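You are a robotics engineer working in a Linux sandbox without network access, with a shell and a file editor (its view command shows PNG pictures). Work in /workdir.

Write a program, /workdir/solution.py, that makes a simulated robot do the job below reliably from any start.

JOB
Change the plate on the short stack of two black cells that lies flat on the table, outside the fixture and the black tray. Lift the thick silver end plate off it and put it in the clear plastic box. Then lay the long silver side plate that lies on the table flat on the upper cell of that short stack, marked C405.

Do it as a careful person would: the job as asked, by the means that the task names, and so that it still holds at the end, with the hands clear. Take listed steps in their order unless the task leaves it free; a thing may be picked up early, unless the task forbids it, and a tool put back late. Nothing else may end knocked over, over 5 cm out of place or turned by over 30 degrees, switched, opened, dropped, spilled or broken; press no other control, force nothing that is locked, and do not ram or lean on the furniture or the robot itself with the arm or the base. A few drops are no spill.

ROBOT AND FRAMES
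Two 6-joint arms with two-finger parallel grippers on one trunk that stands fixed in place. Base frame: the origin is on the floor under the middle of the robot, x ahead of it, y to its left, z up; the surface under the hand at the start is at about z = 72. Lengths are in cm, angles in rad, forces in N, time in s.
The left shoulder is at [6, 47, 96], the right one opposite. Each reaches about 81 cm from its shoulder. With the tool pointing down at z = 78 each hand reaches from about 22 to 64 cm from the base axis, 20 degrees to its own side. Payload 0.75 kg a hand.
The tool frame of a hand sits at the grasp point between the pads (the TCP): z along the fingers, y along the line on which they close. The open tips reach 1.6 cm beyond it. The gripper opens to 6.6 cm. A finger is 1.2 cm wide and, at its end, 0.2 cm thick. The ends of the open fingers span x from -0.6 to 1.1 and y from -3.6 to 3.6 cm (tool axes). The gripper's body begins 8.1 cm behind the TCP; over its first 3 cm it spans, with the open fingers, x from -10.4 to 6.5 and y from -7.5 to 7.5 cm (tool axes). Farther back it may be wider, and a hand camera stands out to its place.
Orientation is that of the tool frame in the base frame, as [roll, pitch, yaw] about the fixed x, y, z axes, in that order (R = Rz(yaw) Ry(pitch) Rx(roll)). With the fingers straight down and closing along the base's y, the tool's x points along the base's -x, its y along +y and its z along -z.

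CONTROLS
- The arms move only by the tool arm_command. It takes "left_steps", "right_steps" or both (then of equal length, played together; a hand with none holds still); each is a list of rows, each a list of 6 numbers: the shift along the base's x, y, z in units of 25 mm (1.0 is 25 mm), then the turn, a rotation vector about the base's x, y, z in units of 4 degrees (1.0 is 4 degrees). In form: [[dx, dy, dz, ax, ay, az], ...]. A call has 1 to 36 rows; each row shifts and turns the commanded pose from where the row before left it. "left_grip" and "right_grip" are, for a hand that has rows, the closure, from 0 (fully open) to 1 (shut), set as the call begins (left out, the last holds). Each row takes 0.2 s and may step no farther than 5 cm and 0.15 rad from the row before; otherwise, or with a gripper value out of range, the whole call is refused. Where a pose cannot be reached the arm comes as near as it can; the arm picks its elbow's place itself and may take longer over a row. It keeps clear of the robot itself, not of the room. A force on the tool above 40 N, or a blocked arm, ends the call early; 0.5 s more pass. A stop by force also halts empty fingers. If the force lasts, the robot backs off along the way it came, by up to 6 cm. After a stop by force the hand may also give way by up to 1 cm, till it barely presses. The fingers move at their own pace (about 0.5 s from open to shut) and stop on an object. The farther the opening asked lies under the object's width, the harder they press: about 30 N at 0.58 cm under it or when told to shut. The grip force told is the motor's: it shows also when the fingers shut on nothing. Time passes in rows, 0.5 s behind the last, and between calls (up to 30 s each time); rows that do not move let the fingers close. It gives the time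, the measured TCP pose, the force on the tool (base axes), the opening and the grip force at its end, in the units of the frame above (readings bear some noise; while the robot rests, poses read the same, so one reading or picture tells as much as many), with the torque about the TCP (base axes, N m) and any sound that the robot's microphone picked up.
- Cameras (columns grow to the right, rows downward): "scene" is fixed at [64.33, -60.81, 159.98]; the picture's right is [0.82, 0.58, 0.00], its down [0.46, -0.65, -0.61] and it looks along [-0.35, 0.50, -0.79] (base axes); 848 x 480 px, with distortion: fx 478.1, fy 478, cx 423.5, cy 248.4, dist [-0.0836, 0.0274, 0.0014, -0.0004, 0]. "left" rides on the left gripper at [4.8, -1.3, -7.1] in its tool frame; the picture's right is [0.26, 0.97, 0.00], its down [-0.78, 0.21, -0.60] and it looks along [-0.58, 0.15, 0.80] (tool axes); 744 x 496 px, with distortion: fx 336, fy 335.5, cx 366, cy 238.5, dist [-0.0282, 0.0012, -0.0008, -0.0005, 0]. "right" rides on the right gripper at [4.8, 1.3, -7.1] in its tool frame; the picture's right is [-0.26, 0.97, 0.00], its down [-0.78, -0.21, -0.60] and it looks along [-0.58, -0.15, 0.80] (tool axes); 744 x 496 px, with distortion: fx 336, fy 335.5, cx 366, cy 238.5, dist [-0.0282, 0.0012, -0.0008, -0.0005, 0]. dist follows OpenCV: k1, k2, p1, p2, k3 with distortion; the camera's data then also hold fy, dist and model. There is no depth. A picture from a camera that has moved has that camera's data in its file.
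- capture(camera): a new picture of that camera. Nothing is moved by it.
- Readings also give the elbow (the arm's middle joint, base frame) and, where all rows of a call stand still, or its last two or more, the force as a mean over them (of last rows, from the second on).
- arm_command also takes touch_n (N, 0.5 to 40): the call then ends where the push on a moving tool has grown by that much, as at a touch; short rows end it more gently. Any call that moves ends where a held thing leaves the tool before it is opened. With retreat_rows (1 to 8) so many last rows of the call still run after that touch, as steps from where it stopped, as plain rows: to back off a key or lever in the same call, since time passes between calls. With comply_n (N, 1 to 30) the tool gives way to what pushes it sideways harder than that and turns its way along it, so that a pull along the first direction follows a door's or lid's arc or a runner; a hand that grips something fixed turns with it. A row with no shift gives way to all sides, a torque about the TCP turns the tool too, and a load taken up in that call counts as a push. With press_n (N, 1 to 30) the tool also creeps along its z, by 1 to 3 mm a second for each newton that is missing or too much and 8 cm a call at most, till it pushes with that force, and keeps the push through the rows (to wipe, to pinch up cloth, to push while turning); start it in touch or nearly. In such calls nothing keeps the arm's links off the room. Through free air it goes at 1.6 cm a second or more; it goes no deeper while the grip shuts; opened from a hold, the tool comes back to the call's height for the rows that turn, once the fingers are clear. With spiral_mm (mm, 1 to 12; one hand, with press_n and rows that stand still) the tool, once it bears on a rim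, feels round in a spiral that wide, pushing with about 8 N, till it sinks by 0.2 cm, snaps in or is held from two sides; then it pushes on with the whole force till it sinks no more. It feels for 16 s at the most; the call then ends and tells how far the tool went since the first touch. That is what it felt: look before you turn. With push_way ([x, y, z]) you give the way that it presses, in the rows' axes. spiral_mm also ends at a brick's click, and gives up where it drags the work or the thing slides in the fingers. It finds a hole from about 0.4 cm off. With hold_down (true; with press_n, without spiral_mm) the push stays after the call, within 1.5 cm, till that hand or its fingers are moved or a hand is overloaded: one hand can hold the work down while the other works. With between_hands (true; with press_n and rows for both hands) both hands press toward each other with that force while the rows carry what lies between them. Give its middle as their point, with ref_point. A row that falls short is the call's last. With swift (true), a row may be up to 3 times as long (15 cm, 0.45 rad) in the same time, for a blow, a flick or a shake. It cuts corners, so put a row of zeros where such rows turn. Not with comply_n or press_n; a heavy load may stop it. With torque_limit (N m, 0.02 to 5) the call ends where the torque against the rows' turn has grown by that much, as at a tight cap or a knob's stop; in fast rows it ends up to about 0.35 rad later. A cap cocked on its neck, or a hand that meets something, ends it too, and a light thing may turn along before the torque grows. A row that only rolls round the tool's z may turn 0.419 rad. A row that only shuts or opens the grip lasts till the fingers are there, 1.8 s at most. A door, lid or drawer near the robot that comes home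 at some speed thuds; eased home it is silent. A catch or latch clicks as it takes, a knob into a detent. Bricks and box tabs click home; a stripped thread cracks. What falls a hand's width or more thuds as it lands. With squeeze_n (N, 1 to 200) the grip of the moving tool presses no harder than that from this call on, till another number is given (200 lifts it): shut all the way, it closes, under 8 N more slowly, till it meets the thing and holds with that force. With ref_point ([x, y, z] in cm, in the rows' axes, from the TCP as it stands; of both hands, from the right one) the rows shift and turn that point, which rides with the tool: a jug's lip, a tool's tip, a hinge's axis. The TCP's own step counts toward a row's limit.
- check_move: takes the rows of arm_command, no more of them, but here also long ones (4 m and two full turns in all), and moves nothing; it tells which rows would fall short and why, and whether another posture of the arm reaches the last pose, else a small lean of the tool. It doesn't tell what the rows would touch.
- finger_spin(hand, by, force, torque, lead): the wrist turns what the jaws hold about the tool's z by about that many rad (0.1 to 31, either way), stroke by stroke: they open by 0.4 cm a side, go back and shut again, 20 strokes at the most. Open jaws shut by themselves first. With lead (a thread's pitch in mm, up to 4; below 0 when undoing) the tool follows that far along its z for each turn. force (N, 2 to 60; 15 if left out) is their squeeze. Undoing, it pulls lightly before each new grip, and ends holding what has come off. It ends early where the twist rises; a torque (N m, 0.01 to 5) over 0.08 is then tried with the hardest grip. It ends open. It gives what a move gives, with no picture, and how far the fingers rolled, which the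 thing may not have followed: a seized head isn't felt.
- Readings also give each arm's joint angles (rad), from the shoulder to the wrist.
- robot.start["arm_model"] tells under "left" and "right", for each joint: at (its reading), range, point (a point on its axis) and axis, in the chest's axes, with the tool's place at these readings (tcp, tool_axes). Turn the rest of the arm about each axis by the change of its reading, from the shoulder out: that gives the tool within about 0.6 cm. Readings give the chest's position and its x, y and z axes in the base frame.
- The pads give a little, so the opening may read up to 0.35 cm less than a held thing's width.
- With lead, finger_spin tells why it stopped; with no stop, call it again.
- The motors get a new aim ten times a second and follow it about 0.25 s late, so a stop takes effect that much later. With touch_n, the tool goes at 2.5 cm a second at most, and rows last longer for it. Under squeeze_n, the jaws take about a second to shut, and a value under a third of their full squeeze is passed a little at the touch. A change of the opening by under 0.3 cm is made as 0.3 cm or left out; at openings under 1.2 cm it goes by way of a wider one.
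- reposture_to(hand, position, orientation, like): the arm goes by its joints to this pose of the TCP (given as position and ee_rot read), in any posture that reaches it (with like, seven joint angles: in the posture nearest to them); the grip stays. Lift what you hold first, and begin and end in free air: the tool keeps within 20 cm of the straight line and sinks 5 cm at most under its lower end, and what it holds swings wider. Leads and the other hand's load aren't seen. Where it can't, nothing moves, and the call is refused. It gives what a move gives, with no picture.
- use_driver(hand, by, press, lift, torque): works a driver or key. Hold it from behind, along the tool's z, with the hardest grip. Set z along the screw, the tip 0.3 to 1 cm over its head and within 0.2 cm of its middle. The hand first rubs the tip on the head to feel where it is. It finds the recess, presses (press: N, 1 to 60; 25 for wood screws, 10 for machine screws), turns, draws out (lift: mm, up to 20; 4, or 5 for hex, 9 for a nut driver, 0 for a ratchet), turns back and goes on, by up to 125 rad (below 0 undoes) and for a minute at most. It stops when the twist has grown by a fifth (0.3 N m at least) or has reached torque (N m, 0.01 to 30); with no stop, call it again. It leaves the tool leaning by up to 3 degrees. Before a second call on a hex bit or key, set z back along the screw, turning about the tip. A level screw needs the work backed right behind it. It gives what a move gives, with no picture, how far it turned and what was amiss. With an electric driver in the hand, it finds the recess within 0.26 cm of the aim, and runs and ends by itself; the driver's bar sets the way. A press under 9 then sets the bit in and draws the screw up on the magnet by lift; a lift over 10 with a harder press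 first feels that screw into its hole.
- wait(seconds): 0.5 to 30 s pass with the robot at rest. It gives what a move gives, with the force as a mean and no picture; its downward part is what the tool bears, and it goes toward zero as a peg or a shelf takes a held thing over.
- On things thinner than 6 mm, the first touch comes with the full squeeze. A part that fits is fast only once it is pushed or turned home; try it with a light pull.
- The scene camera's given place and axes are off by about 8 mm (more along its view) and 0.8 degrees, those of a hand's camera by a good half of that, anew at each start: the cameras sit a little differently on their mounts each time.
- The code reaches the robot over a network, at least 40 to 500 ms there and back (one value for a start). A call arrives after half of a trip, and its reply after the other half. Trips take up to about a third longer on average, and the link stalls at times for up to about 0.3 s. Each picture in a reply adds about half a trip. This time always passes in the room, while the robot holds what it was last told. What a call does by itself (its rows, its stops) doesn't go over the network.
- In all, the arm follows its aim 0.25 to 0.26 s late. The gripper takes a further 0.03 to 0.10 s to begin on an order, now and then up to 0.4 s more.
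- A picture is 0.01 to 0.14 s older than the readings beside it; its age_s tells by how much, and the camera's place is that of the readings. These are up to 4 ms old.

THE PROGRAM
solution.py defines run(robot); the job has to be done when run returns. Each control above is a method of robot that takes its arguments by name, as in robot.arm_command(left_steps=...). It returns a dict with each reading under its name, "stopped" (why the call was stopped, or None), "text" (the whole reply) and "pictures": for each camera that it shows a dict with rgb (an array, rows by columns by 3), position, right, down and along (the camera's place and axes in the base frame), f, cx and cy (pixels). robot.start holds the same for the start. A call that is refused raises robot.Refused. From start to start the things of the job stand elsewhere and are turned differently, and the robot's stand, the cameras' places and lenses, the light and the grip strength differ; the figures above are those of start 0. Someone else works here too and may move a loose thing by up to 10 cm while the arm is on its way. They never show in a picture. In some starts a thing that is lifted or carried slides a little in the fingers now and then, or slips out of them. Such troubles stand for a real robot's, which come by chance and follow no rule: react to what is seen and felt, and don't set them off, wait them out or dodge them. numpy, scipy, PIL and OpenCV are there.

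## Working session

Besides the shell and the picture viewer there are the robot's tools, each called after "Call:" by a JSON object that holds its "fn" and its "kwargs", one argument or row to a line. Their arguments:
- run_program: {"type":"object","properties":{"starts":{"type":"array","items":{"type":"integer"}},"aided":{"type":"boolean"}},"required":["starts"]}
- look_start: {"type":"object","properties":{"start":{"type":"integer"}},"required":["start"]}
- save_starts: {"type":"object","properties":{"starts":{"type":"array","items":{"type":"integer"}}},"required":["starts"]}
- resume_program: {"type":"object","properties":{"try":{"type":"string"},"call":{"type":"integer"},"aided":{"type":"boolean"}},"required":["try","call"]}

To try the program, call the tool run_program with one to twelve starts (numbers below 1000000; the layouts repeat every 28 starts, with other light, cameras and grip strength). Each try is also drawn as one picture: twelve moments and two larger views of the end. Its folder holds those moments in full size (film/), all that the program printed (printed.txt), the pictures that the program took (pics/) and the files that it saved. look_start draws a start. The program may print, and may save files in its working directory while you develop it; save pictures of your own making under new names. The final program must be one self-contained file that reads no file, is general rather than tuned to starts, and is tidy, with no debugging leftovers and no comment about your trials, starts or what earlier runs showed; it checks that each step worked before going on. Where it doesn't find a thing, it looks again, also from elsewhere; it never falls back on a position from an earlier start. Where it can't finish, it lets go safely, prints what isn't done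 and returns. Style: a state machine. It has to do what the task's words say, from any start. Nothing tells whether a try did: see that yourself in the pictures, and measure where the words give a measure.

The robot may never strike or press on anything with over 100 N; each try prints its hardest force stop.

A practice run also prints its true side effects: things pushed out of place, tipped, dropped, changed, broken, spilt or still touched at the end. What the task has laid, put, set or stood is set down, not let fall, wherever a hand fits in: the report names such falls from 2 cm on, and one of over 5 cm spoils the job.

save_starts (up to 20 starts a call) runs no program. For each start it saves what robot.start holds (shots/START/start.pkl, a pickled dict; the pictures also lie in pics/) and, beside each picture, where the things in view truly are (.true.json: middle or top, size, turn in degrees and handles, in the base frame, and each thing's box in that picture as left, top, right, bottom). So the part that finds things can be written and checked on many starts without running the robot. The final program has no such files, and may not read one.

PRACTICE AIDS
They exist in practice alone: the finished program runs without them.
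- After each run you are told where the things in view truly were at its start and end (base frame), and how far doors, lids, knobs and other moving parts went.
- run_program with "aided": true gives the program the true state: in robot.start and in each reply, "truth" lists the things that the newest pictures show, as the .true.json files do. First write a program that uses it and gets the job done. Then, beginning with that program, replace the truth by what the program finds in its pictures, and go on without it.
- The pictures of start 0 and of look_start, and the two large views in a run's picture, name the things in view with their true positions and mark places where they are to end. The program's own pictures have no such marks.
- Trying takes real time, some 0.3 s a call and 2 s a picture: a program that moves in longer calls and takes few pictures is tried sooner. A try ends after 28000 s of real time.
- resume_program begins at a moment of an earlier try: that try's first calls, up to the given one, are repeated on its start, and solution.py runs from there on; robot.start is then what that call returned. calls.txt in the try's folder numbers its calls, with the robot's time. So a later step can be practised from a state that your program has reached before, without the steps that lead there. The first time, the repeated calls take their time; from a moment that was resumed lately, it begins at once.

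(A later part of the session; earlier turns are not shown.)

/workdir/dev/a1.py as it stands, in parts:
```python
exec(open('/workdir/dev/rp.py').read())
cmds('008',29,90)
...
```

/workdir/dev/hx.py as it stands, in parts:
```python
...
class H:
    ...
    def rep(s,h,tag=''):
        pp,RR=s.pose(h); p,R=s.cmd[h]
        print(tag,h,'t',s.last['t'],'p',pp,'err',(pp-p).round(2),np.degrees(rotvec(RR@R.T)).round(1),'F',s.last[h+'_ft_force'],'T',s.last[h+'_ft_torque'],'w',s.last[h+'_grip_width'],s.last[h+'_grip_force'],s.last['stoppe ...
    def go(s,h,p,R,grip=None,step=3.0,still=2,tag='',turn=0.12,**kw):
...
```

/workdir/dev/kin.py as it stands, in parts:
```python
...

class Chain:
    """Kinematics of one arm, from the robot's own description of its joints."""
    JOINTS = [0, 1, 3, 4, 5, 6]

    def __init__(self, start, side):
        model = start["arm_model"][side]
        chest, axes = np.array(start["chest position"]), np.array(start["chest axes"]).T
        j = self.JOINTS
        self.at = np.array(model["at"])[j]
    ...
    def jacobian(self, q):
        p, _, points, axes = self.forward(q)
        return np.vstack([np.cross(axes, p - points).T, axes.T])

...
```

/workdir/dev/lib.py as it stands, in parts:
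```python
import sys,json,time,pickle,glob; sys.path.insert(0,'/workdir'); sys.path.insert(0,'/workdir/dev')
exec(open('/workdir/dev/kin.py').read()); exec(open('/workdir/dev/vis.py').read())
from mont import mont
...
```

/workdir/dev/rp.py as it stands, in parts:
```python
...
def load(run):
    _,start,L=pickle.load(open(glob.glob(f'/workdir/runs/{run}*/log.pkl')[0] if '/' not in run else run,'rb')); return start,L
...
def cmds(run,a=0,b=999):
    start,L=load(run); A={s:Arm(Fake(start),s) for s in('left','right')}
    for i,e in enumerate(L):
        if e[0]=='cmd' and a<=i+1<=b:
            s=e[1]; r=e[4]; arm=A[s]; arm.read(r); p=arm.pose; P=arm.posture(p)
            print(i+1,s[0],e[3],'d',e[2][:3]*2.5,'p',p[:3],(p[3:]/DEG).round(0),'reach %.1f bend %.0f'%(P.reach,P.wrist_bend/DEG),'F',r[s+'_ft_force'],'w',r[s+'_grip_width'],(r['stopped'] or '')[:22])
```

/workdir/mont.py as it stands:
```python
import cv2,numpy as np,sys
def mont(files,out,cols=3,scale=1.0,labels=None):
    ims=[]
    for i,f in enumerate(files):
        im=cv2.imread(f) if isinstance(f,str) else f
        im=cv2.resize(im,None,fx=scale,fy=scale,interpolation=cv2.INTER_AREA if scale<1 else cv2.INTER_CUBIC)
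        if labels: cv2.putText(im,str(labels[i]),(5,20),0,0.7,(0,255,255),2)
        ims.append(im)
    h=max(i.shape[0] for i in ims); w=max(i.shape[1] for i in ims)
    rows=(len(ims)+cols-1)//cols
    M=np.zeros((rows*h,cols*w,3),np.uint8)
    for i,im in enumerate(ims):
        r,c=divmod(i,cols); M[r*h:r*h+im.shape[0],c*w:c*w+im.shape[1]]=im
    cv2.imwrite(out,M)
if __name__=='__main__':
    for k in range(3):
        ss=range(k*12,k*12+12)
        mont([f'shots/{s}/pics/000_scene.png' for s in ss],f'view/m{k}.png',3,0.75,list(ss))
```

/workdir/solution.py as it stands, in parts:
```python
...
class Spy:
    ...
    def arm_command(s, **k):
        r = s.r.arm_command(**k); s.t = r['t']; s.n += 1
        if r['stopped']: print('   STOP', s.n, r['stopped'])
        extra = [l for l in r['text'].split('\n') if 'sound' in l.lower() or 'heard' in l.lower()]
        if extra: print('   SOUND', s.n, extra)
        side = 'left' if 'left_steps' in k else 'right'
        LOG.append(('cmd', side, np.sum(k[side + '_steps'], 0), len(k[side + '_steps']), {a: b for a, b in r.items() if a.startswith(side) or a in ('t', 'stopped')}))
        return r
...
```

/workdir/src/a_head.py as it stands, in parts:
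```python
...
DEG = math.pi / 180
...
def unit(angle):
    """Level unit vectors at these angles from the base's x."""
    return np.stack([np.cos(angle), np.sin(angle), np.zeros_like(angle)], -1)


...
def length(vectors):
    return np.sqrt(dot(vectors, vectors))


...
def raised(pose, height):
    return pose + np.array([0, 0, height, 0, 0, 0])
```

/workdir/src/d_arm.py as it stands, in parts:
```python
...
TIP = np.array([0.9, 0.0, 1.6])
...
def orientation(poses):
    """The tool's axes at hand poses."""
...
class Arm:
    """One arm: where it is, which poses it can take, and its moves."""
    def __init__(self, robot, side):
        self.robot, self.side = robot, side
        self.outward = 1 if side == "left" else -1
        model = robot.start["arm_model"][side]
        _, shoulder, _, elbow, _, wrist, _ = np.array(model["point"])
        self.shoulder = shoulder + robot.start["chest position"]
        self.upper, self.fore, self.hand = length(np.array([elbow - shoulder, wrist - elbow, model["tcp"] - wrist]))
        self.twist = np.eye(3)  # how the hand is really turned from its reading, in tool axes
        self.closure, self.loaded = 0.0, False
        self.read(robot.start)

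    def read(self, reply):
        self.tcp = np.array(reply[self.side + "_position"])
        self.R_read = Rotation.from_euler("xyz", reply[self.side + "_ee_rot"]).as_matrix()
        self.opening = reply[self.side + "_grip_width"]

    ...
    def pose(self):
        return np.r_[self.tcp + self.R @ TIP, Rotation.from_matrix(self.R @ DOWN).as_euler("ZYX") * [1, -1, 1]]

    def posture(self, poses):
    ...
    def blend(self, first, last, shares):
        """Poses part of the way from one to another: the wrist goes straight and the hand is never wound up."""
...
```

View /workdir/view/a.png

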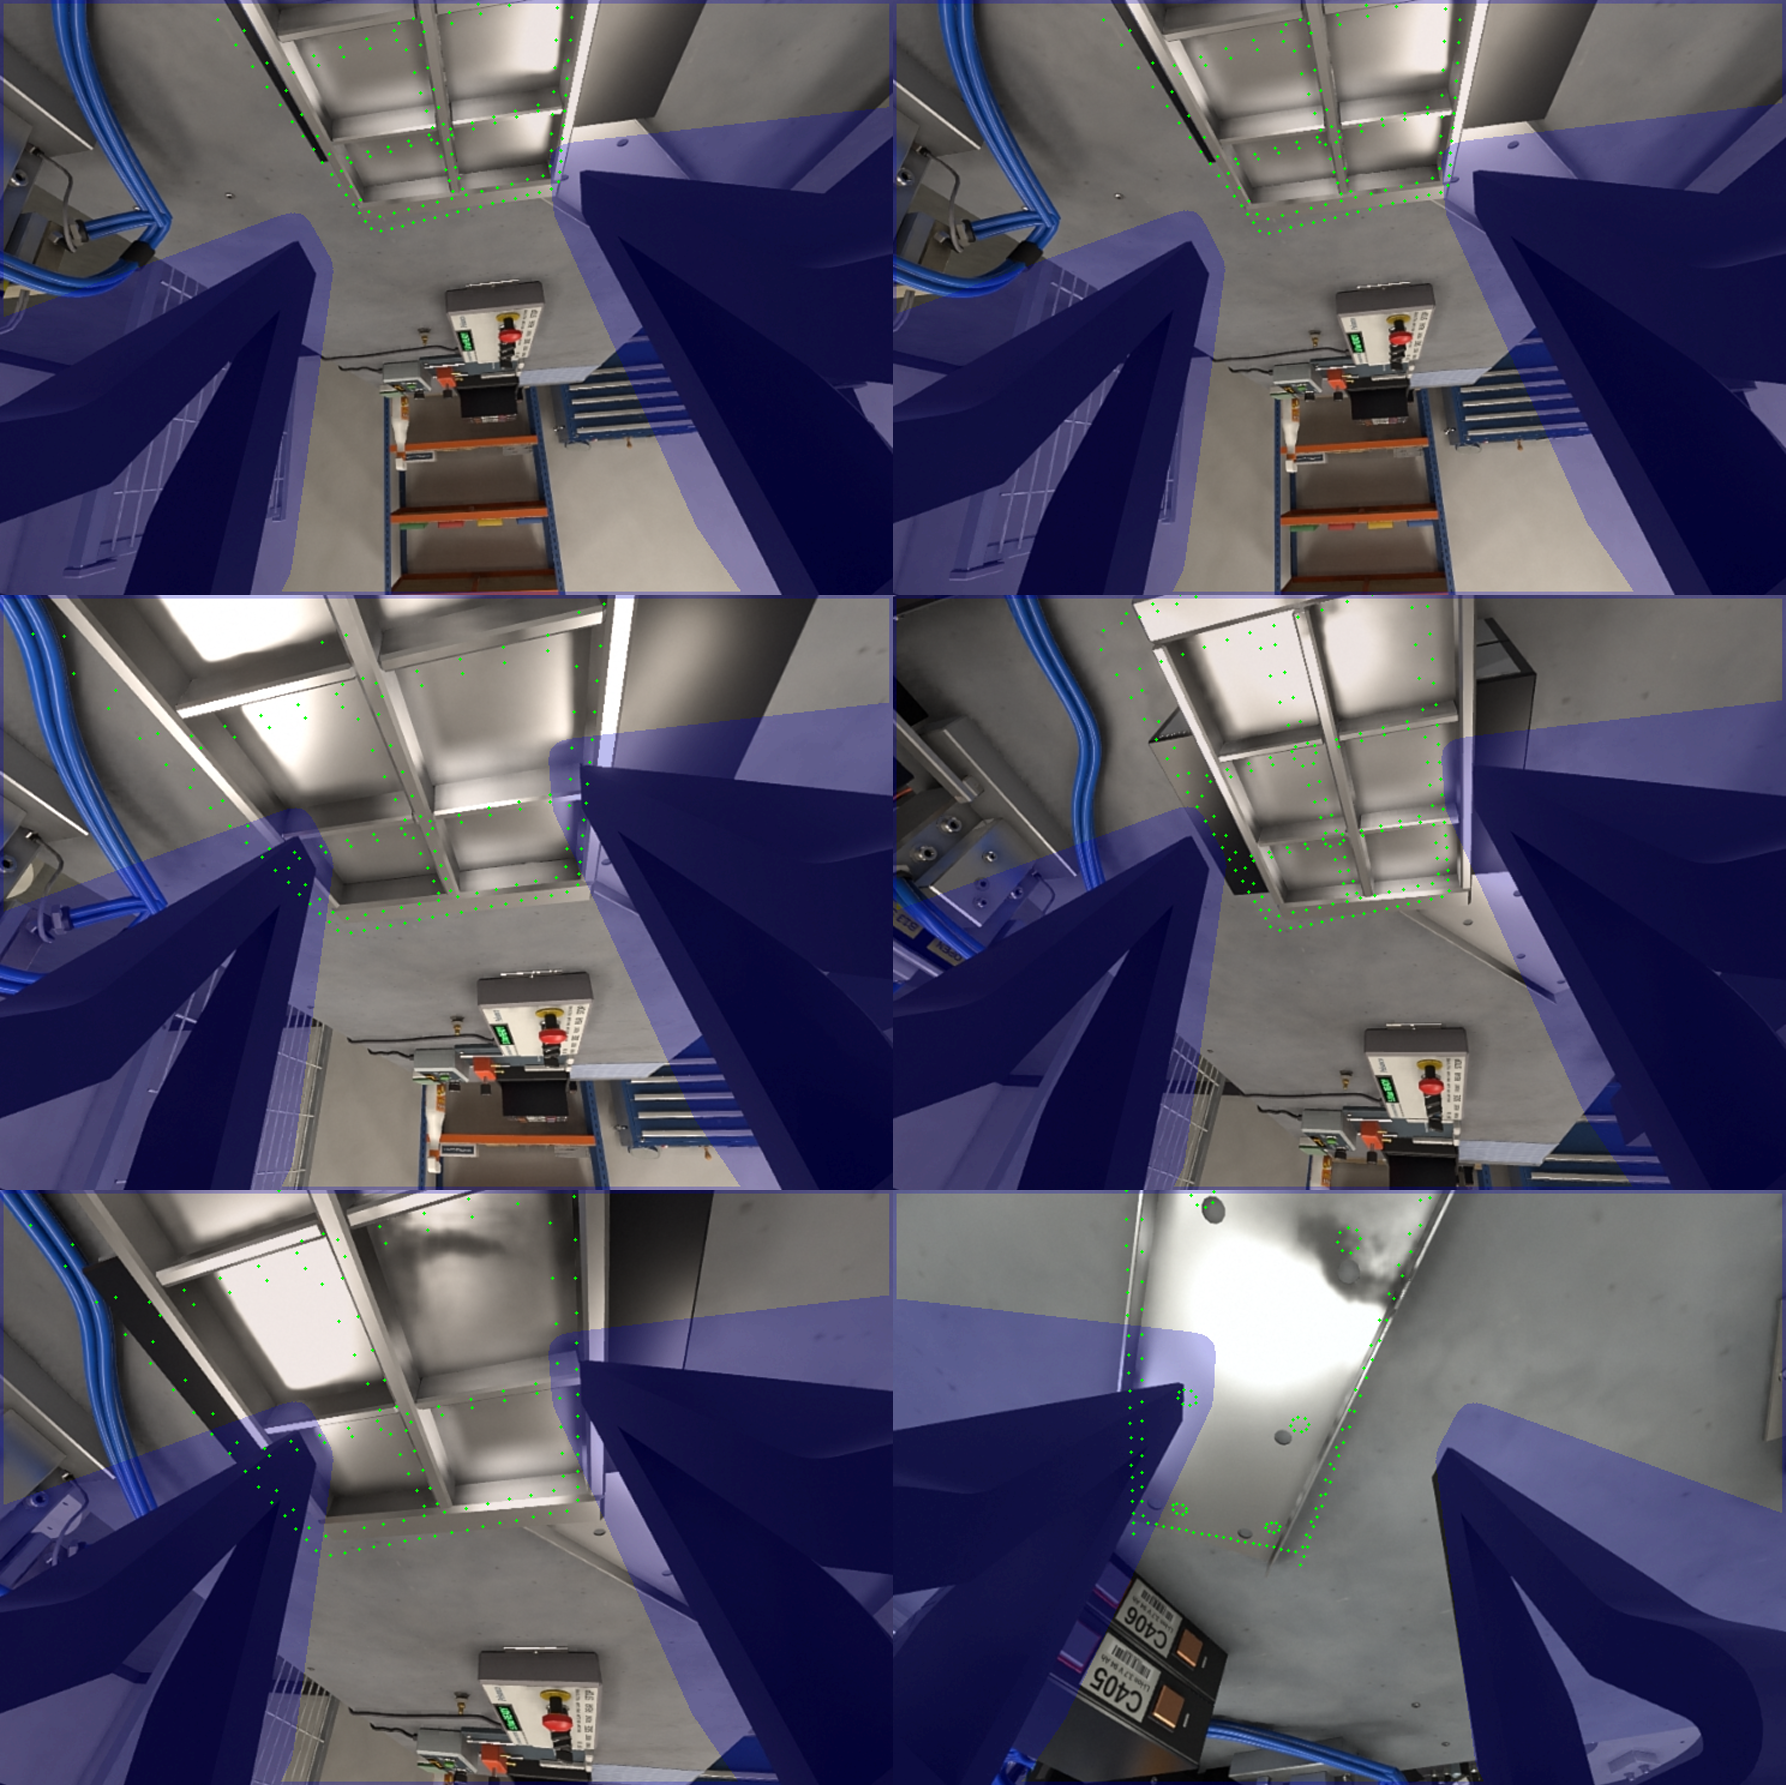

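```bash
cd /workdir && cat > dev/a2.py <<'EOF'
exec(open('/workdir/dev/rp.py').read())
k=open('/workdir/dev/kin.py').read(); exec(k[k.index('class Chain'):])
start,L=load(sys.argv[1]); C={s:Chain(start,s) for s in('left','right')}; q0={}
a,b=int(sys.argv[2]),int(sys.argv[3])
for i,e in enumerate(L):
    if e[0]!='cmd': continue
    s=e[1]; r=e[4]; q=np.array(r[s+'_joint angles'])[Chain.JOINTS]; J=C[s].jacobian(q)
    tau=J[:3].T@np.array(r[s+'_ft_force'])/100+J[3:].T@np.array(r[s+'_ft_torque'])
    if a<=i+1<=b and s in q0: print(i+1,s[0],'dq',((q-q0[s])/DEG).round(1),'tau',tau,'|F| %.0f'%length(np.array(r[s+'_ft_force'])),(r['stopped'] or '')[:22])
    q0[s]=q
EOF
python3 dev/a2.py 008 1 100; cat dev/ex3.py
```

```text
2 l dq [ 0.6 -0.7  3.2 -0.8 -2.4  0.1] tau [-0.26 -0.06 -4.32 -0.11 -2.26 -0.05] |F| 15 
4 r dq [  3.3  -7.   18.4  -0.5 -11.9   1.9] tau [-0.26  0.04 -3.72 -0.15 -1.94 -0.07] |F| 13 
6 r dq [-35.1   6.8  -5.2   0.7   8.8  10.4] tau [0.3  0.36 4.02 0.12 1.64 0.01] |F| 14 
7 r dq [-7.8  6.4  3.1 -0.6 -8.8 -7.8] tau [ 0.23 -1.42 -1.36  0.17  0.62  0.03] |F| 7 
9 r dq [ 7.1 -3.6 -2.3  1.1  7.9  7.3] tau [-0.07  2.02  1.81 -0.25 -0.91 -0.02] |F| 9 
10 r dq [35.5 -9.5  4.4 -1.  -8.3 -9.2] tau [-0.15  1.25  1.14 -0.02  0.18  0.01] |F| 3 
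11 l dq [-60.8   6.1  -4.6   1.1   8.7  10. ] tau [ 0.18  0.85  4.52 -0.09  1.52 -0.04] |F| 15 
12 l dq [-8.   9.   0.2 -1.3 -8.4 -6.9] tau [ 0.34 -0.97  0.04  0.37  1.07  0.04] |F| 5 
14 l dq [ 8.1 -5.8 -0.5  1.5  8.1  8.3] tau [-0.16  1.83  1.66 -0.36 -0.89 -0.02] |F| 9 
15 l dq [ 60.1 -10.9   4.8  -0.8  -8.5 -11.8] tau [-0.39  0.77  4.15 -0.43  2.26  0.04] |F| 12 
16 r dq [-39.5  45.  -49.9  26.1 -11.3 -57. ] tau [ 1.77  2.39  6.05 -0.73  4.47  0.03] |F| 22 
17 r dq [  1.   15.5  -2.3   0.7 -11.9  -4.9] tau [ 1.8   1.23  5.38 -0.46  4.65 -0.01] |F| 22 
19 r dq [ -1.1 -12.1   0.5  -1.5  12.5   5. ] tau [ 0.03  3.91  1.98 -0.42 -0.4   0.01] |F| 8 
20 r dq [-0.1 -3.1  0.2 -0.4  0.1  0.5] tau [-1.84 -0.49 -5.55  0.42 -5.02 -0.01] |F| 25 
21 r dq [ 42.3 -45.6  48.8 -27.1  13.1  57.6] tau [-0.02 -0.22 -3.77 -0.17 -2.56 -0.03] |F| 12 
23 r dq [-37.9   7.1  -5.5   2.7  10.2   7.7] tau [ 0.12  0.31  3.64 -0.01  1.37  0.02] |F| 13 
24 r dq [ -7.1   6.7   5.6  -0.7 -12.   -6.4] tau [ 0.32 -1.11 -1.27  0.47  0.37  0.08] |F| 6 
26 r dq [  2.8  32.2 -38.5  25.5 -19.9 -62.7] tau [ 1.5   1.56  5.37 -0.68  3.55 -0.05] |F| 20 
27 r dq [  1.4  14.7 -10.9   1.2  -4.2  -1.7] tau [ 1.55  1.66  5.68 -0.65  4.68 -0.05] |F| 22 
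30 r dq [  7.2   7.2  -4.9 -14.5  -2.3  16. ] tau [ 0.71  3.03  6.76 -0.25  4.9  -0.  ] |F| 26 
32 r dq [ 0.   0.1 -0.1 -0.1  0.   0. ] tau [ 0.96  1.35  5.12 -0.04  4.09  0.04] |F| 22 
33 r dq [ 0.3  1.9 -0.8 -1.7 -1.7  1.4] tau [ 0.53  2.23  6.19 -0.14  4.98  0.02] |F| 24 
34 r dq [ 0.2  1.4 -0.1 -0.2 -2.3  0.3] tau [-0.37 -2.08 -0.31  0.05  0.79  0.03] |F| 6 
35 r dq [ 0.   0.   1.5  0.2 -1.3  0.1] tau [-0.14 -3.52 -3.15  0.14 -1.18 -0.01] |F| 8 
36 r dq [ 0.   0.2  0.3  0.1 -0.5 -0.6] tau [ 0.43 -2.56 -0.12  0.07  1.1  -0.05] |F| 8 
37 r dq [-0.1  0.   0.2  0.5 -0.7 -0.4] tau [-0.7  -9.55 -7.61  0.37 -2.52 -0.04] |F| 19 
38 r dq [-0.1  0.   0.3  0.2 -0.5  0.3] tau [ 0.14 -2.1   2.29  0.05  2.7   0.12] |F| 19 
39 r dq [ 0.1  0.6 -2.  -0.5  4.1 -0.3] tau [0.22 3.09 6.63 0.06 4.66 0.27] |F| 25 
40 r dq [ 0.1  0.2 -0.8 -0.4  0.5 -0.4] tau [0.87 4.55 6.64 0.05 4.31 0.06] |F| 21 
41 r dq [ 0.   0.  -0.5  0.1 -0.2  0. ] tau [ 0.44  6.04  6.65 -0.44  3.81 -0.1 ] |F| 17 
42 r dq [-0.2  0.  -0.2  0.2 -0.2  0. ] tau [-0.65  5.61  3.48 -0.66  0.84 -0.1 ] |F| 9 
43 r dq [-0.3 -0.1  0.5  0.2  1.6  0.4] tau [0.86 1.65 3.29 0.01 2.7  0.06] |F| 11 stopped in row 4 (righ
44 r dq [-0.2 -1.2  2.2 -0.3  2.2  0.2] tau [ 1.12  4.45  7.25 -0.3   5.07 -0.04] |F| 22 stopped in row 6 (righ
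45 r dq [-0.1 -1.   2.   0.   0.5  0.1] tau [-0.36 -0.56 -0.11 -0.14  0.5   0.02] |F| 2 stopped in row 6 (righ
46 r dq [ 0.   0.   0.   0.  -0.4  0. ] tau [-0.32  0.45  1.06 -0.17  0.95  0.  ] |F| 3 
47 r dq [ 0.  -0.6 -3.  -0.3  5.1  0.9] tau [-0.37  4.86  2.62 -0.31 -0.01 -0.01] |F| 9 
48 r dq [ 0.  -1.2 -1.4 -0.4  1.4  0.3] tau [-0.6   5.11  2.96 -0.48  0.19 -0.04] |F| 9 
49 r dq [ 0.  -0.3 -0.2  0.   0.1  0. ] tau [-0.77  0.98 -2.61 -0.22 -2.86 -0.05] |F| 17 
50 r dq [  0.  -13.9  -9.8  -0.3  23.1   3.8] tau [-0.06  3.95  2.18 -0.18 -0.14 -0.06] |F| 8 
51 r dq [ 38.3 -52.9  64.3 -17.2  -0.1  49.3] tau [ 0.07 -0.05 -4.12 -0.24 -2.91 -0.03] |F| 14 
53 r dq [-40.6   7.6  -5.9   3.7  11.2   5.7] tau [ 0.18  0.6   3.91  0.19  1.26 -0.01] |F| 14 
54 r dq [ -7.2   6.1   7.2  -0.7 -13.9  -5.5] tau [-0.02 -1.18 -1.3   0.06  0.43  0.06] |F| 6 
56 r dq [  8.6  25.8 -33.6   6.7 -14.5 -53.7] tau [-0.33  1.78  5.06 -0.29  3.29  0.03] |F| 16 
57 r dq [ 0.5 14.2 -9.2  0.6 -5.1 -0.4] tau [-0.37  1.91  6.07 -0.36  4.57  0.01] |F| 21 
59 r dq [ 5.8 11.1 -8.1 -3.2 -4.   9.1] tau [-0.4   2.44  6.38 -0.03  4.92 -0.01] |F| 23 
61 r dq [ 0.2  0.1 -0.1 -0.6 -0.1  0.2] tau [-0.3   1.41  5.21  0.03  4.26  0.  ] |F| 21 
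62 r dq [-1.1  1.4 -0.4  1.1 -0.8 -0.7] tau [ 0.09  2.4   6.38 -0.08  4.96 -0.01] |F| 23 
63 r dq [-0.5  1.   0.4  0.8 -2.6 -0.7] tau [ 0.2  -3.37 -2.62 -0.03 -0.7  -0.03] |F| 7 
64 r dq [ 0.2  0.1  1.5 -0.6 -0.5  0.2] tau [-0.52 -3.18 -2.78 -0.1  -0.9  -0.01] |F| 7 
65 r dq [ 0.2  0.4  0.1 -0.1 -0.7  0.3] tau [-0.08 -3.84 -2.05 -0.03 -0.01 -0.01] |F| 7 
66 r dq [ 0.   0.   0.   0.  -0.5 -0.1] tau [-0.04 -7.17 -4.44 -0.1  -0.55 -0.04] |F| 13 
67 r dq [-0.2  0.2 -0.1  0.4 -0.1 -0.1] tau [-0.36 -3.51  0.96 -0.13  2.25 -0.06] |F| 16 
68 r dq [ 0.   0.4 -0.8  0.   2.3  0. ] tau [-0.27  3.35  6.06  0.21  3.8   0.11] |F| 21 
69 r dq [ 0.3  0.  -2.  -0.5  1.8 -0.1] tau [-0.26  5.75  8.55  0.12  5.07  0.08] |F| 27 
70 r dq [ 3.5 -0.2 -4.  -0.6  9.5  3.8] tau [-0.08 -0.73 -1.43 -0.03 -0.88  0.03] |F| 6 stopped in row 8 (righ
71 r dq [ 1.3 -0.2 -0.5  0.   3.   1.2] tau [-0.05 -0.24 -1.4  -0.06 -1.11  0.02] |F| 7 stopped in row 7 (righ
72 r dq [ 0.6 -5.2 -3.   0.   2.8  0.5] tau [ 0.37  7.68  4.04  0.19 -0.19 -0.05] |F| 14 
73 r dq [ 0.3 -2.6 -1.1 -0.3  0.6  0.7] tau [-0.11  7.64  3.68 -0.08 -0.55 -0.05] |F| 14 
74 r dq [-12.  -37.8  53.3 -13.9  -2.1  91.8] tau [ 1.37  1.82 -3.81  0.04 -4.04 -0.05] |F| 18 
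75 r dq [-0.6 -0.9  1.   0.1  0.3  2.2] tau [ 0.93  1.96 -3.58 -0.07 -3.92 -0.03] |F| 18 
76 r dq [-3.3 -1.3  6.5  4.2 -8.2 -1.2] tau [ 0.48  1.51 -3.74 -0.25 -3.1  -0.  ] |F| 17 
77 r dq [  0.2  17.9  14.8  -5.7 -34.1   9.2] tau [-0.25 -0.84 -1.36 -0.16 -0.2   0.04] |F| 4 
79 r dq [ 0.   4.6 -0.3 -0.3 -2.1  0.2] tau [-0.33  2.21  5.42  0.51  2.64  0.13] |F| 12 
80 r dq [ 0.   3.3 -1.6 -1.  -1.6  1. ] tau [-0.2   0.97  4.45  0.46  2.42  0.04] |F| 12 
81 r dq [ 0.   0.9  0.  -1.1 -1.9  1.4] tau [-0.2  -1.34  0.2   0.03  0.62 -0.02] |F| 6 
82 r dq [ 0.   0.2  0.1 -0.4 -0.5  0.7] tau [ 0.   -5.6  -2.53 -0.13  0.29  0.05] |F| 17 
83 r dq [ 0.   0.2  0.1 -0.7 -0.7  0.5] tau [ 0.08 -8.63 -1.88 -0.13  1.38  0.03] |F| 29 
84 r dq [ 0.   0.   0.  -0.2 -0.5  0.4] tau [ 0.71 -0.56 -0.62  0.14 -0.49 -0.02] |F| 2 stopped in row 1 (righ
85 r dq [ 0.   0.   0.  -0.4 -0.3  0.3] tau [-0.36 -3.44 -0.06 -0.02  0.86 -0.01] |F| 13 
86 r dq [-0.1  0.  -0.1 -0.1  0.2 -0.1] tau [-0.18 -3.5   1.11  0.04  1.25 -0.02] |F| 16 
87 r dq [ 0.2 -4.1  0.   3.   5.8 -3.3] tau [ 0.44  2.18 -0.38  0.09 -1.19 -0.04] |F| 10 
88 r dq [-0.1 -2.3 -0.1  0.4  0.7 -1.1] tau [ 0.46  2.15 -0.2   0.14 -0.88 -0.01] |F| 9 
89 r dq [ 0.  -0.3  0.  -0.2 -0.1  0.2] tau [ 0.06  1.46 -1.15  0.01 -0.91  0.03] |F| 9 
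90 r dq [  3.8 -27.  -22.1   6.5  48.9  -8.6] tau [-0.47  2.62  2.26 -0.08 -0.43  0.06] |F| 9 
91 r dq [ 37.6 -12.2   9.8   5.8   6.  -52.7] tau [-0.1   0.43 -2.44 -0.07 -2.17  0.03] |F| 9 
93 l dq [-28.9  20.1 -19.6  -0.6   0.7  -3.5] tau [ 0.38  1.15  4.89  0.32  2.34 -0.02] |F| 16 
94 l dq [ -5.1  19.   19.8   0.  -39.4  -3.8] tau [ 0.2  -2.4  -2.23  0.19 -0.17  0.06] |F| 7 
96 l dq [  3.7 -17.3 -17.2  -0.1  36.8   4. ] tau [-0.15  2.9   2.07  0.01 -0.63 -0.03] |F| 9 
97 l dq [ 0.5 -1.5 -1.5 -0.1  0.8  0.5] tau [-0.02  2.7   2.   -0.1  -0.52 -0.04] |F| 8 
98 l dq [ 30.9 -19.4  17.2   0.    1.2   4.2] tau [-0.03 -0.25 -4.4   0.03 -2.97 -0.02] |F| 14 
100 l dq [-30.9  17.7 -17.6   0.1   0.9  -5.3] tau [ 0.07  1.    4.75 -0.04  2.57 -0.  ] |F| 15 
def run(robot):
    h=H(robot); L='right'
    h.settle(L,[44,-4,96],tool(0,0)); h.look('right','end plate')
    h.settle(L,[44,-6,90],tool(0.3,0.1)); h.look('right','end plate')
    for name,off,az,lean in (('central',(0,0),90,20),('cross',(-2.8,2.55),0,35),('cross',(-1.5,-2.55),0,30),('wall',(-5.65,0),90,5)):
        print(name)
        h.look('scene','end plate')
        t=h.truth['end plate']; c=np.array(t['centre']); a=math.radians(t['yaw']+90)
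        R=tool(a+math.radians(az),math.radians(lean))
        tip=c+rz(a)@np.array([off[0],off[1],0]); tip[2]=81.6
        p=tip-R@np.array([0.6,0,1.6])
        h.settle(L,p+[0,0,8],R,grip=0.55)
        h.look('right','end plate')
        h.settle(L,p+[0,0,2],R)
        h.look('right')
        h.rel(L,[0,0,-1.0],step=0.5)
        h.rel(L,[0,0,0],press_n=3,push_way=[0,0,-1],still=8,tag='press')
        h.look('right','end plate')
        h.rel(L,[0,0,0],grip=1.0,still=4,tag='shut')
        h.look('right','end plate')
        h.rel(L,[0,0,4],step=0.5,tag='lift'); h.look('scene','end plate')
        h.rel(L,[0,0,4],step=1,tag='lift'); h.look('scene','end plate'); h.look('right')
        s=robot.wait(seconds=8); h.look('scene','end plate')
        h.rel(L,[0,0,-6],step=1)
        h.rel(L,[0,0,0],press_n=3,push_way=[0,0,-1],still=16,tag='press'); h.look('scene','end plate')
        h.rel(L,[0,0,0],grip=0.6,still=4,tag='open')
        h.rel(L,[0,0,10],step=1)
    h.save()
```

```bash
cd /workdir && cat > dev/ex5.py <<'EOF'

np.set_printoptions(suppress=True, precision=1, linewidth=200)
import pickle
def run(robot):
    if 'arm_model' not in robot.start:
        st=pickle.load(open('/workdir/shots/11/start.pkl','rb')); robot.start['arm_model']=st['arm_model']; robot.start.setdefault('chest position',st['chest position'])
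    a=Arm(robot,'right'); a.closure=1.0
    def at(R,z,lean=0.3):
        p=np.array([40,-5,z,1.3,lean,0]); P=a.posture(p); h=P.wrist[2]-96
        return p+np.r_[(math.sqrt(R*R-h*h)-length(P.wrist[:2]-a.shoulder[:2]))*unit(P.bearing),0,0,0]
    def go(p,step):
        poses=a.blend(a.pose,p,np.linspace(0,1,max(1,math.ceil(length((p-a.pose)*[1,1,1,28,28,28])/step))+1)[:,None])
        R=orientation(poses); shifts=np.diff(poses[:,:3]-R@TIP,axis=0); turns=Rotation.from_matrix(R[1:]@np.swapaxes(R[:-1],1,2)).as_rotvec()
        rows=np.c_[shifts/2.5,turns/(4*DEG)][:36]; r=robot.arm_command(right_steps=rows.tolist()); a.read(r)
        return ('STOP%s/%d'%(r['stopped'][15:17],len(rows)) if r['stopped'] else 'ok')+' R%.1f z%.1f F%.0f'%(a.posture(a.pose).reach,a.pose[2],length(np.array(r['right_ft_force'])))
    R0=a.posture(a.pose).reach
    p=a.pose; 
    for z in (85,88,92,95,95):
        q=p.copy(); q[2]=z; P=a.posture(q); h=P.wrist[2]-96; q[:3]+=(math.sqrt(R0*R0-h*h)-length(P.wrist[:2]-a.shoulder[:2]))*unit(P.bearing)
        print('lift',z,go(q,1.0))
    for k in range(3): print(go(at(51,95),0.3))
    for step in (2.2,0.8,0.3):
        for R in (54.5,55.5,56.5,57.5):
            o=[go(at(R,95),step),go(at(51,95),step)]
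            while a.posture(a.pose).reach>53 and len(o)<6: o.append(go(at(51,95),0.3))
            print(step,R,o)
EOF
cat src/a_head.py src/b_shapes.py src/d_arm.py dev/ex5.py > solution.py; sed -n 36,40p runs/008_start11/calls.txt
```

```text
36 77.8 s arm_command
37 78.7 s arm_command
38 80.4 s arm_command
39 81.7 s arm_command
40 82.8 s arm_command
```

Call:
{"fn": "resume_program", "kwargs": {
  "try": "008_start11",
  "call": 38,
  "aided": true
}}

```text
start 11: the program ran to its end; ended at 171 s after 33 calls; force stops 4, the hardest at 40 N; side effects: end plate is still touched; picture: runs/009_start11/film.png
truly, at the start (base frame, cm): end plate middle [49.8, -3.0, 82.0], turned -90.0 degrees; reject box middle [35.4, -29.0, 80.1], turned -10.0 degrees; side plate middle [34.6, 20.1, 72.8], turned -49.0 degrees; battery cell middle [48.0, -2.8, 78.7], turned 0.0 degrees; battery cell middle [48.0, -2.8, 74.2], turned 0.0 degrees
truly, at the end (base frame, cm): end plate middle [38.7, -5.7, 93.5], turned -99.0 degrees; reject box middle [35.4, -29.0, 80.1], turned -10.0 degrees; side plate middle [34.6, 20.1, 72.8], turned -49.0 degrees; battery cell middle [48.0, -2.8, 78.7], turned 0.0 degrees; battery cell middle [48.0, -2.8, 74.2], turned 0.0 degrees; tall yellow clamp middle [76.1, -21.1, 91.9], slid to 0.0 (shut 0.0, open 2.0); short yellow clamp middle [75.9, -24.2, 85.5], slid to 0.0 (shut 0.0, open 2.0)
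truly, parts that move: side clamp switch turns from 0 (shut) to 90 (open) degrees: 0 at the start, 0 to 0 on the way, 0 at the end; blue reset button slides from 0 (shut) to 4 (open) mm: -0 at the start, -0 to -0 on the way, -0 at the end; console power switch turns from 0 (shut) to 90 (open) degrees: 90 at the start, 90 to 90 on the way, 90 at the end; tall yellow clamp slides from 0 (shut) to 20 (open) mm: 0 at the start, 0 to 0 on the way, 0 at the end; short yellow clamp slides from 0 (shut) to 20 (open) mm: 0 at the start, 0 to 0 on the way, 0 at the end; near black pusher slides from 0 (shut) to 20 (open) mm: 0 at the start, 0 to 0 on the way, 0 at the end
lift 85 ok R56.0 z81.6 F24
lift 88 STOP7 /7 R56.2 z82.5 F6
lift 92 STOP8 /10 R56.0 z82.3 F17
lift 95 STOP7 /14 R55.8 z82.4 F1
lift 95 ok R56.3 z91.7 F14
ok R51.8 z96.3 F25
ok R50.9 z95.4 F22
ok R50.8 z95.4 F17
2.2 54.5 ['ok R54.0 z96.1 F25', 'ok R51.5 z93.2 F25']
2.2 55.5 ['ok R55.2 z96.8 F29', 'ok R51.4 z93.2 F26']
2.2 56.5 ['ok R56.2 z96.8 F29', 'ok R51.2 z93.3 F24']
2.2 57.5 ['ok R57.2 z96.6 F31', 'STOP4 /4 R55.1 z91.5 F23', 'ok R51.5 z93.7 F27']
0.8 54.5 ['ok R54.3 z96.8 F27', 'ok R51.2 z93.1 F27']
0.8 55.5 ['ok R55.3 z96.8 F28', 'ok R51.2 z93.2 F26']
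0.8 56.5 ['ok R56.4 z96.8 F31', 'ok R51.2 z93.3 F26']
0.8 57.5 ['ok R57.2 z96.6 F26', 'ok R51.3 z93.3 F26']
0.3 54.5 ['ok R54.2 z96.9 F28', 'ok R51.3 z93.2 F27']
0.3 55.5 ['ok R55.4 z96.8 F29', 'ok R51.0 z93.2 F26']
0.3 56.5 ['ok R56.5 z96.9 F31', 'ok R51.0 z93.2 F26']
0.3 57.5 ['ok R57.3 z96.6 F31', 'ok R51.3 z93.2 F26']
```

```bash
cd /workdir && python3 - <<'EOF'
s=open('dev/ex5.py').read()
s=s[:s.index("    R0=a.posture")]+'''    base=a.pose.copy()
    def at(R,z,lean=base[4]):
        p=base.copy(); p[2]=z; p[4]=lean; P=a.posture(p); h=P.wrist[2]-96
        return p+np.r_[(math.sqrt(R*R-h*h)-length(P.wrist[:2]-a.shoulder[:2]))*unit(P.bearing),0,0,0]
    def down(R):
        for k in range(3):
            go(at(R,max(a.pose[2],84)),1.0)
            if abs(a.posture(a.pose).reach-R)<0.3: break
        for k in range(12):
            z=a.pose[2]; go(at(R,z-np.clip(z-82.5,0.8,4)),1.0)
            if a.pose[2]<82 and z-a.pose[2]<0.3: break
        go(raised(a.pose,-0.8),1)
    for R in (56.2,57.2,55.0):
      for name,step,dR,dz in (('same',1.5,0,13),('slow',0.4,0,13),('out',1.5,0.8,13),('in',1.5,-3,13),('inslow',0.4,-3,13),('short',1,0,2)):
        down(R); o=['from R%.1f z%.1f'%(a.posture(a.pose).reach,a.pose[2])]
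        for k in range(1 if dz>5 else 7): o.append(go(at(R+dR,a.pose[2]+dz),step))
        print(R,name,o)
'''
open('dev/ex5.py','w').write(s)
EOF
cat src/a_head.py src/b_shapes.py src/d_arm.py dev/ex5.py > solution.py
```

```text
(no output)
```

Call:
{"fn": "resume_program", "kwargs": {
  "try": "008_start11",
  "call": 38,
  "aided": true
}}

```text
start 11: the program ran to its end; ended at 322 s after 165 calls; force stops 10, the hardest at 40 N; side effects: end plate is still touched; picture: runs/010_start11/film.png
truly, at the start (base frame, cm): end plate middle [49.8, -3.0, 82.0], turned -90.0 degrees; reject box middle [35.4, -29.0, 80.1], turned -10.0 degrees; side plate middle [34.6, 20.1, 72.8], turned -49.0 degrees; battery cell middle [48.0, -2.8, 78.7], turned 0.0 degrees; battery cell middle [48.0, -2.8, 74.2], turned 0.0 degrees
truly, at the end (base frame, cm): end plate middle [48.1, -4.1, 84.8], turned -90.0 degrees; reject box middle [35.4, -29.0, 80.1], turned -10.0 degrees; side plate middle [34.6, 20.1, 72.8], turned -49.0 degrees; battery cell middle [48.0, -2.8, 78.7], turned 0.0 degrees; battery cell middle [48.0, -2.8, 74.2], turned 0.0 degrees; tall yellow clamp middle [76.1, -21.1, 91.9], slid to 0.0 (shut 0.0, open 2.0); short yellow clamp middle [75.9, -24.2, 85.5], slid to 0.0 (shut 0.0, open 2.0); near black pusher middle [85.3, -11.6, 92.9], slid to 0.0 (shut 0.0, open 2.0); battery cell middle [85.9, -23.9, 89.7], turned -91.0 degrees; battery cell middle [86.0, -24.6, 85.2], turned -89.0 degrees; battery cell middle [86.0, -24.8, 94.2], turned -89.0 degrees; battery cell middle [85.9, -24.0, 98.7], turned -89.0 degrees
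truly, parts that move: tall yellow clamp slides from 0 (shut) to 20 (open) mm: 0 at the start, 0 to 0 on the way, 0 at the end; short yellow clamp slides from 0 (shut) to 20 (open) mm: 0 at the start, 0 to 0 on the way, 0 at the end; near black pusher slides from 0 (shut) to 20 (open) mm: 0 at the start, 0 to 0 on the way, 0 at the end
56.2 same ['from R56.1 z81.5', 'STOP6 /9 R55.7 z82.6 F3']
56.2 slow ['from R56.2 z81.5', 'ok R55.7 z88.5 F15']
56.2 out ['from R56.2 z81.5', 'STOP8 /9 R55.9 z82.3 F10']
56.2 in ['from R56.2 z81.5', 'ok R52.9 z90.0 F23']
56.2 inslow ['from R56.3 z81.5', 'ok R53.2 z89.7 F27']
56.2 short ['from R56.3 z81.5', 'ok R56.2 z81.5 F18', 'ok R56.2 z81.5 F24', 'ok R56.2 z82.1 F29', 'ok R56.2 z82.4 F20', 'ok R56.5 z83.0 F37', 'STOP3 /3 R56.5 z83.1 F11', 'ok R56.3 z82.6 F23']
57.2 same ['from R57.2 z81.5', 'STOP7 /9 R56.5 z82.0 F13']
57.2 slow ['from R57.1 z81.5', 'STOP22/34 R56.6 z82.1 F3']
57.2 out ['from R57.2 z81.5', 'STOP9 /9 R57.3 z82.8 F9']
57.2 in ['from R57.2 z81.5', 'STOP8 /10 R54.7 z81.9 F18']
57.2 inslow ['from R57.2 z81.5', 'ok R53.8 z89.0 F28']
57.2 short ['from R57.2 z81.5', 'ok R57.2 z81.5 F10', 'ok R57.2 z81.5 F16', 'ok R57.2 z81.8 F11', 'ok R57.2 z82.3 F18', 'ok R57.4 z83.0 F29', 'STOP3 /3 R57.5 z83.1 F13', 'ok R57.3 z82.4 F34']
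55.0 same ['from R54.9 z81.6', 'ok R55.0 z91.6 F15']
55.0 slow ['from R55.1 z81.5', 'ok R54.7 z89.4 F14']
55.0 out ['from R55.1 z81.5', 'ok R55.2 z89.3 F14']
55.0 in ['from R55.0 z81.5', 'ok R51.7 z89.7 F25']
55.0 inslow ['from R55.0 z81.5', 'ok R51.7 z89.6 F26']
55.0 short ['from R55.0 z81.5', 'ok R55.0 z81.5 F25', 'ok R55.0 z81.9 F14', 'ok R55.1 z83.3 F14', 'ok R55.1 z83.4 F35', 'STOP3 /3 R55.2 z83.7 F10', 'ok R55.1 z83.3 F24', 'ok R55.1 z84.4 F19']
```

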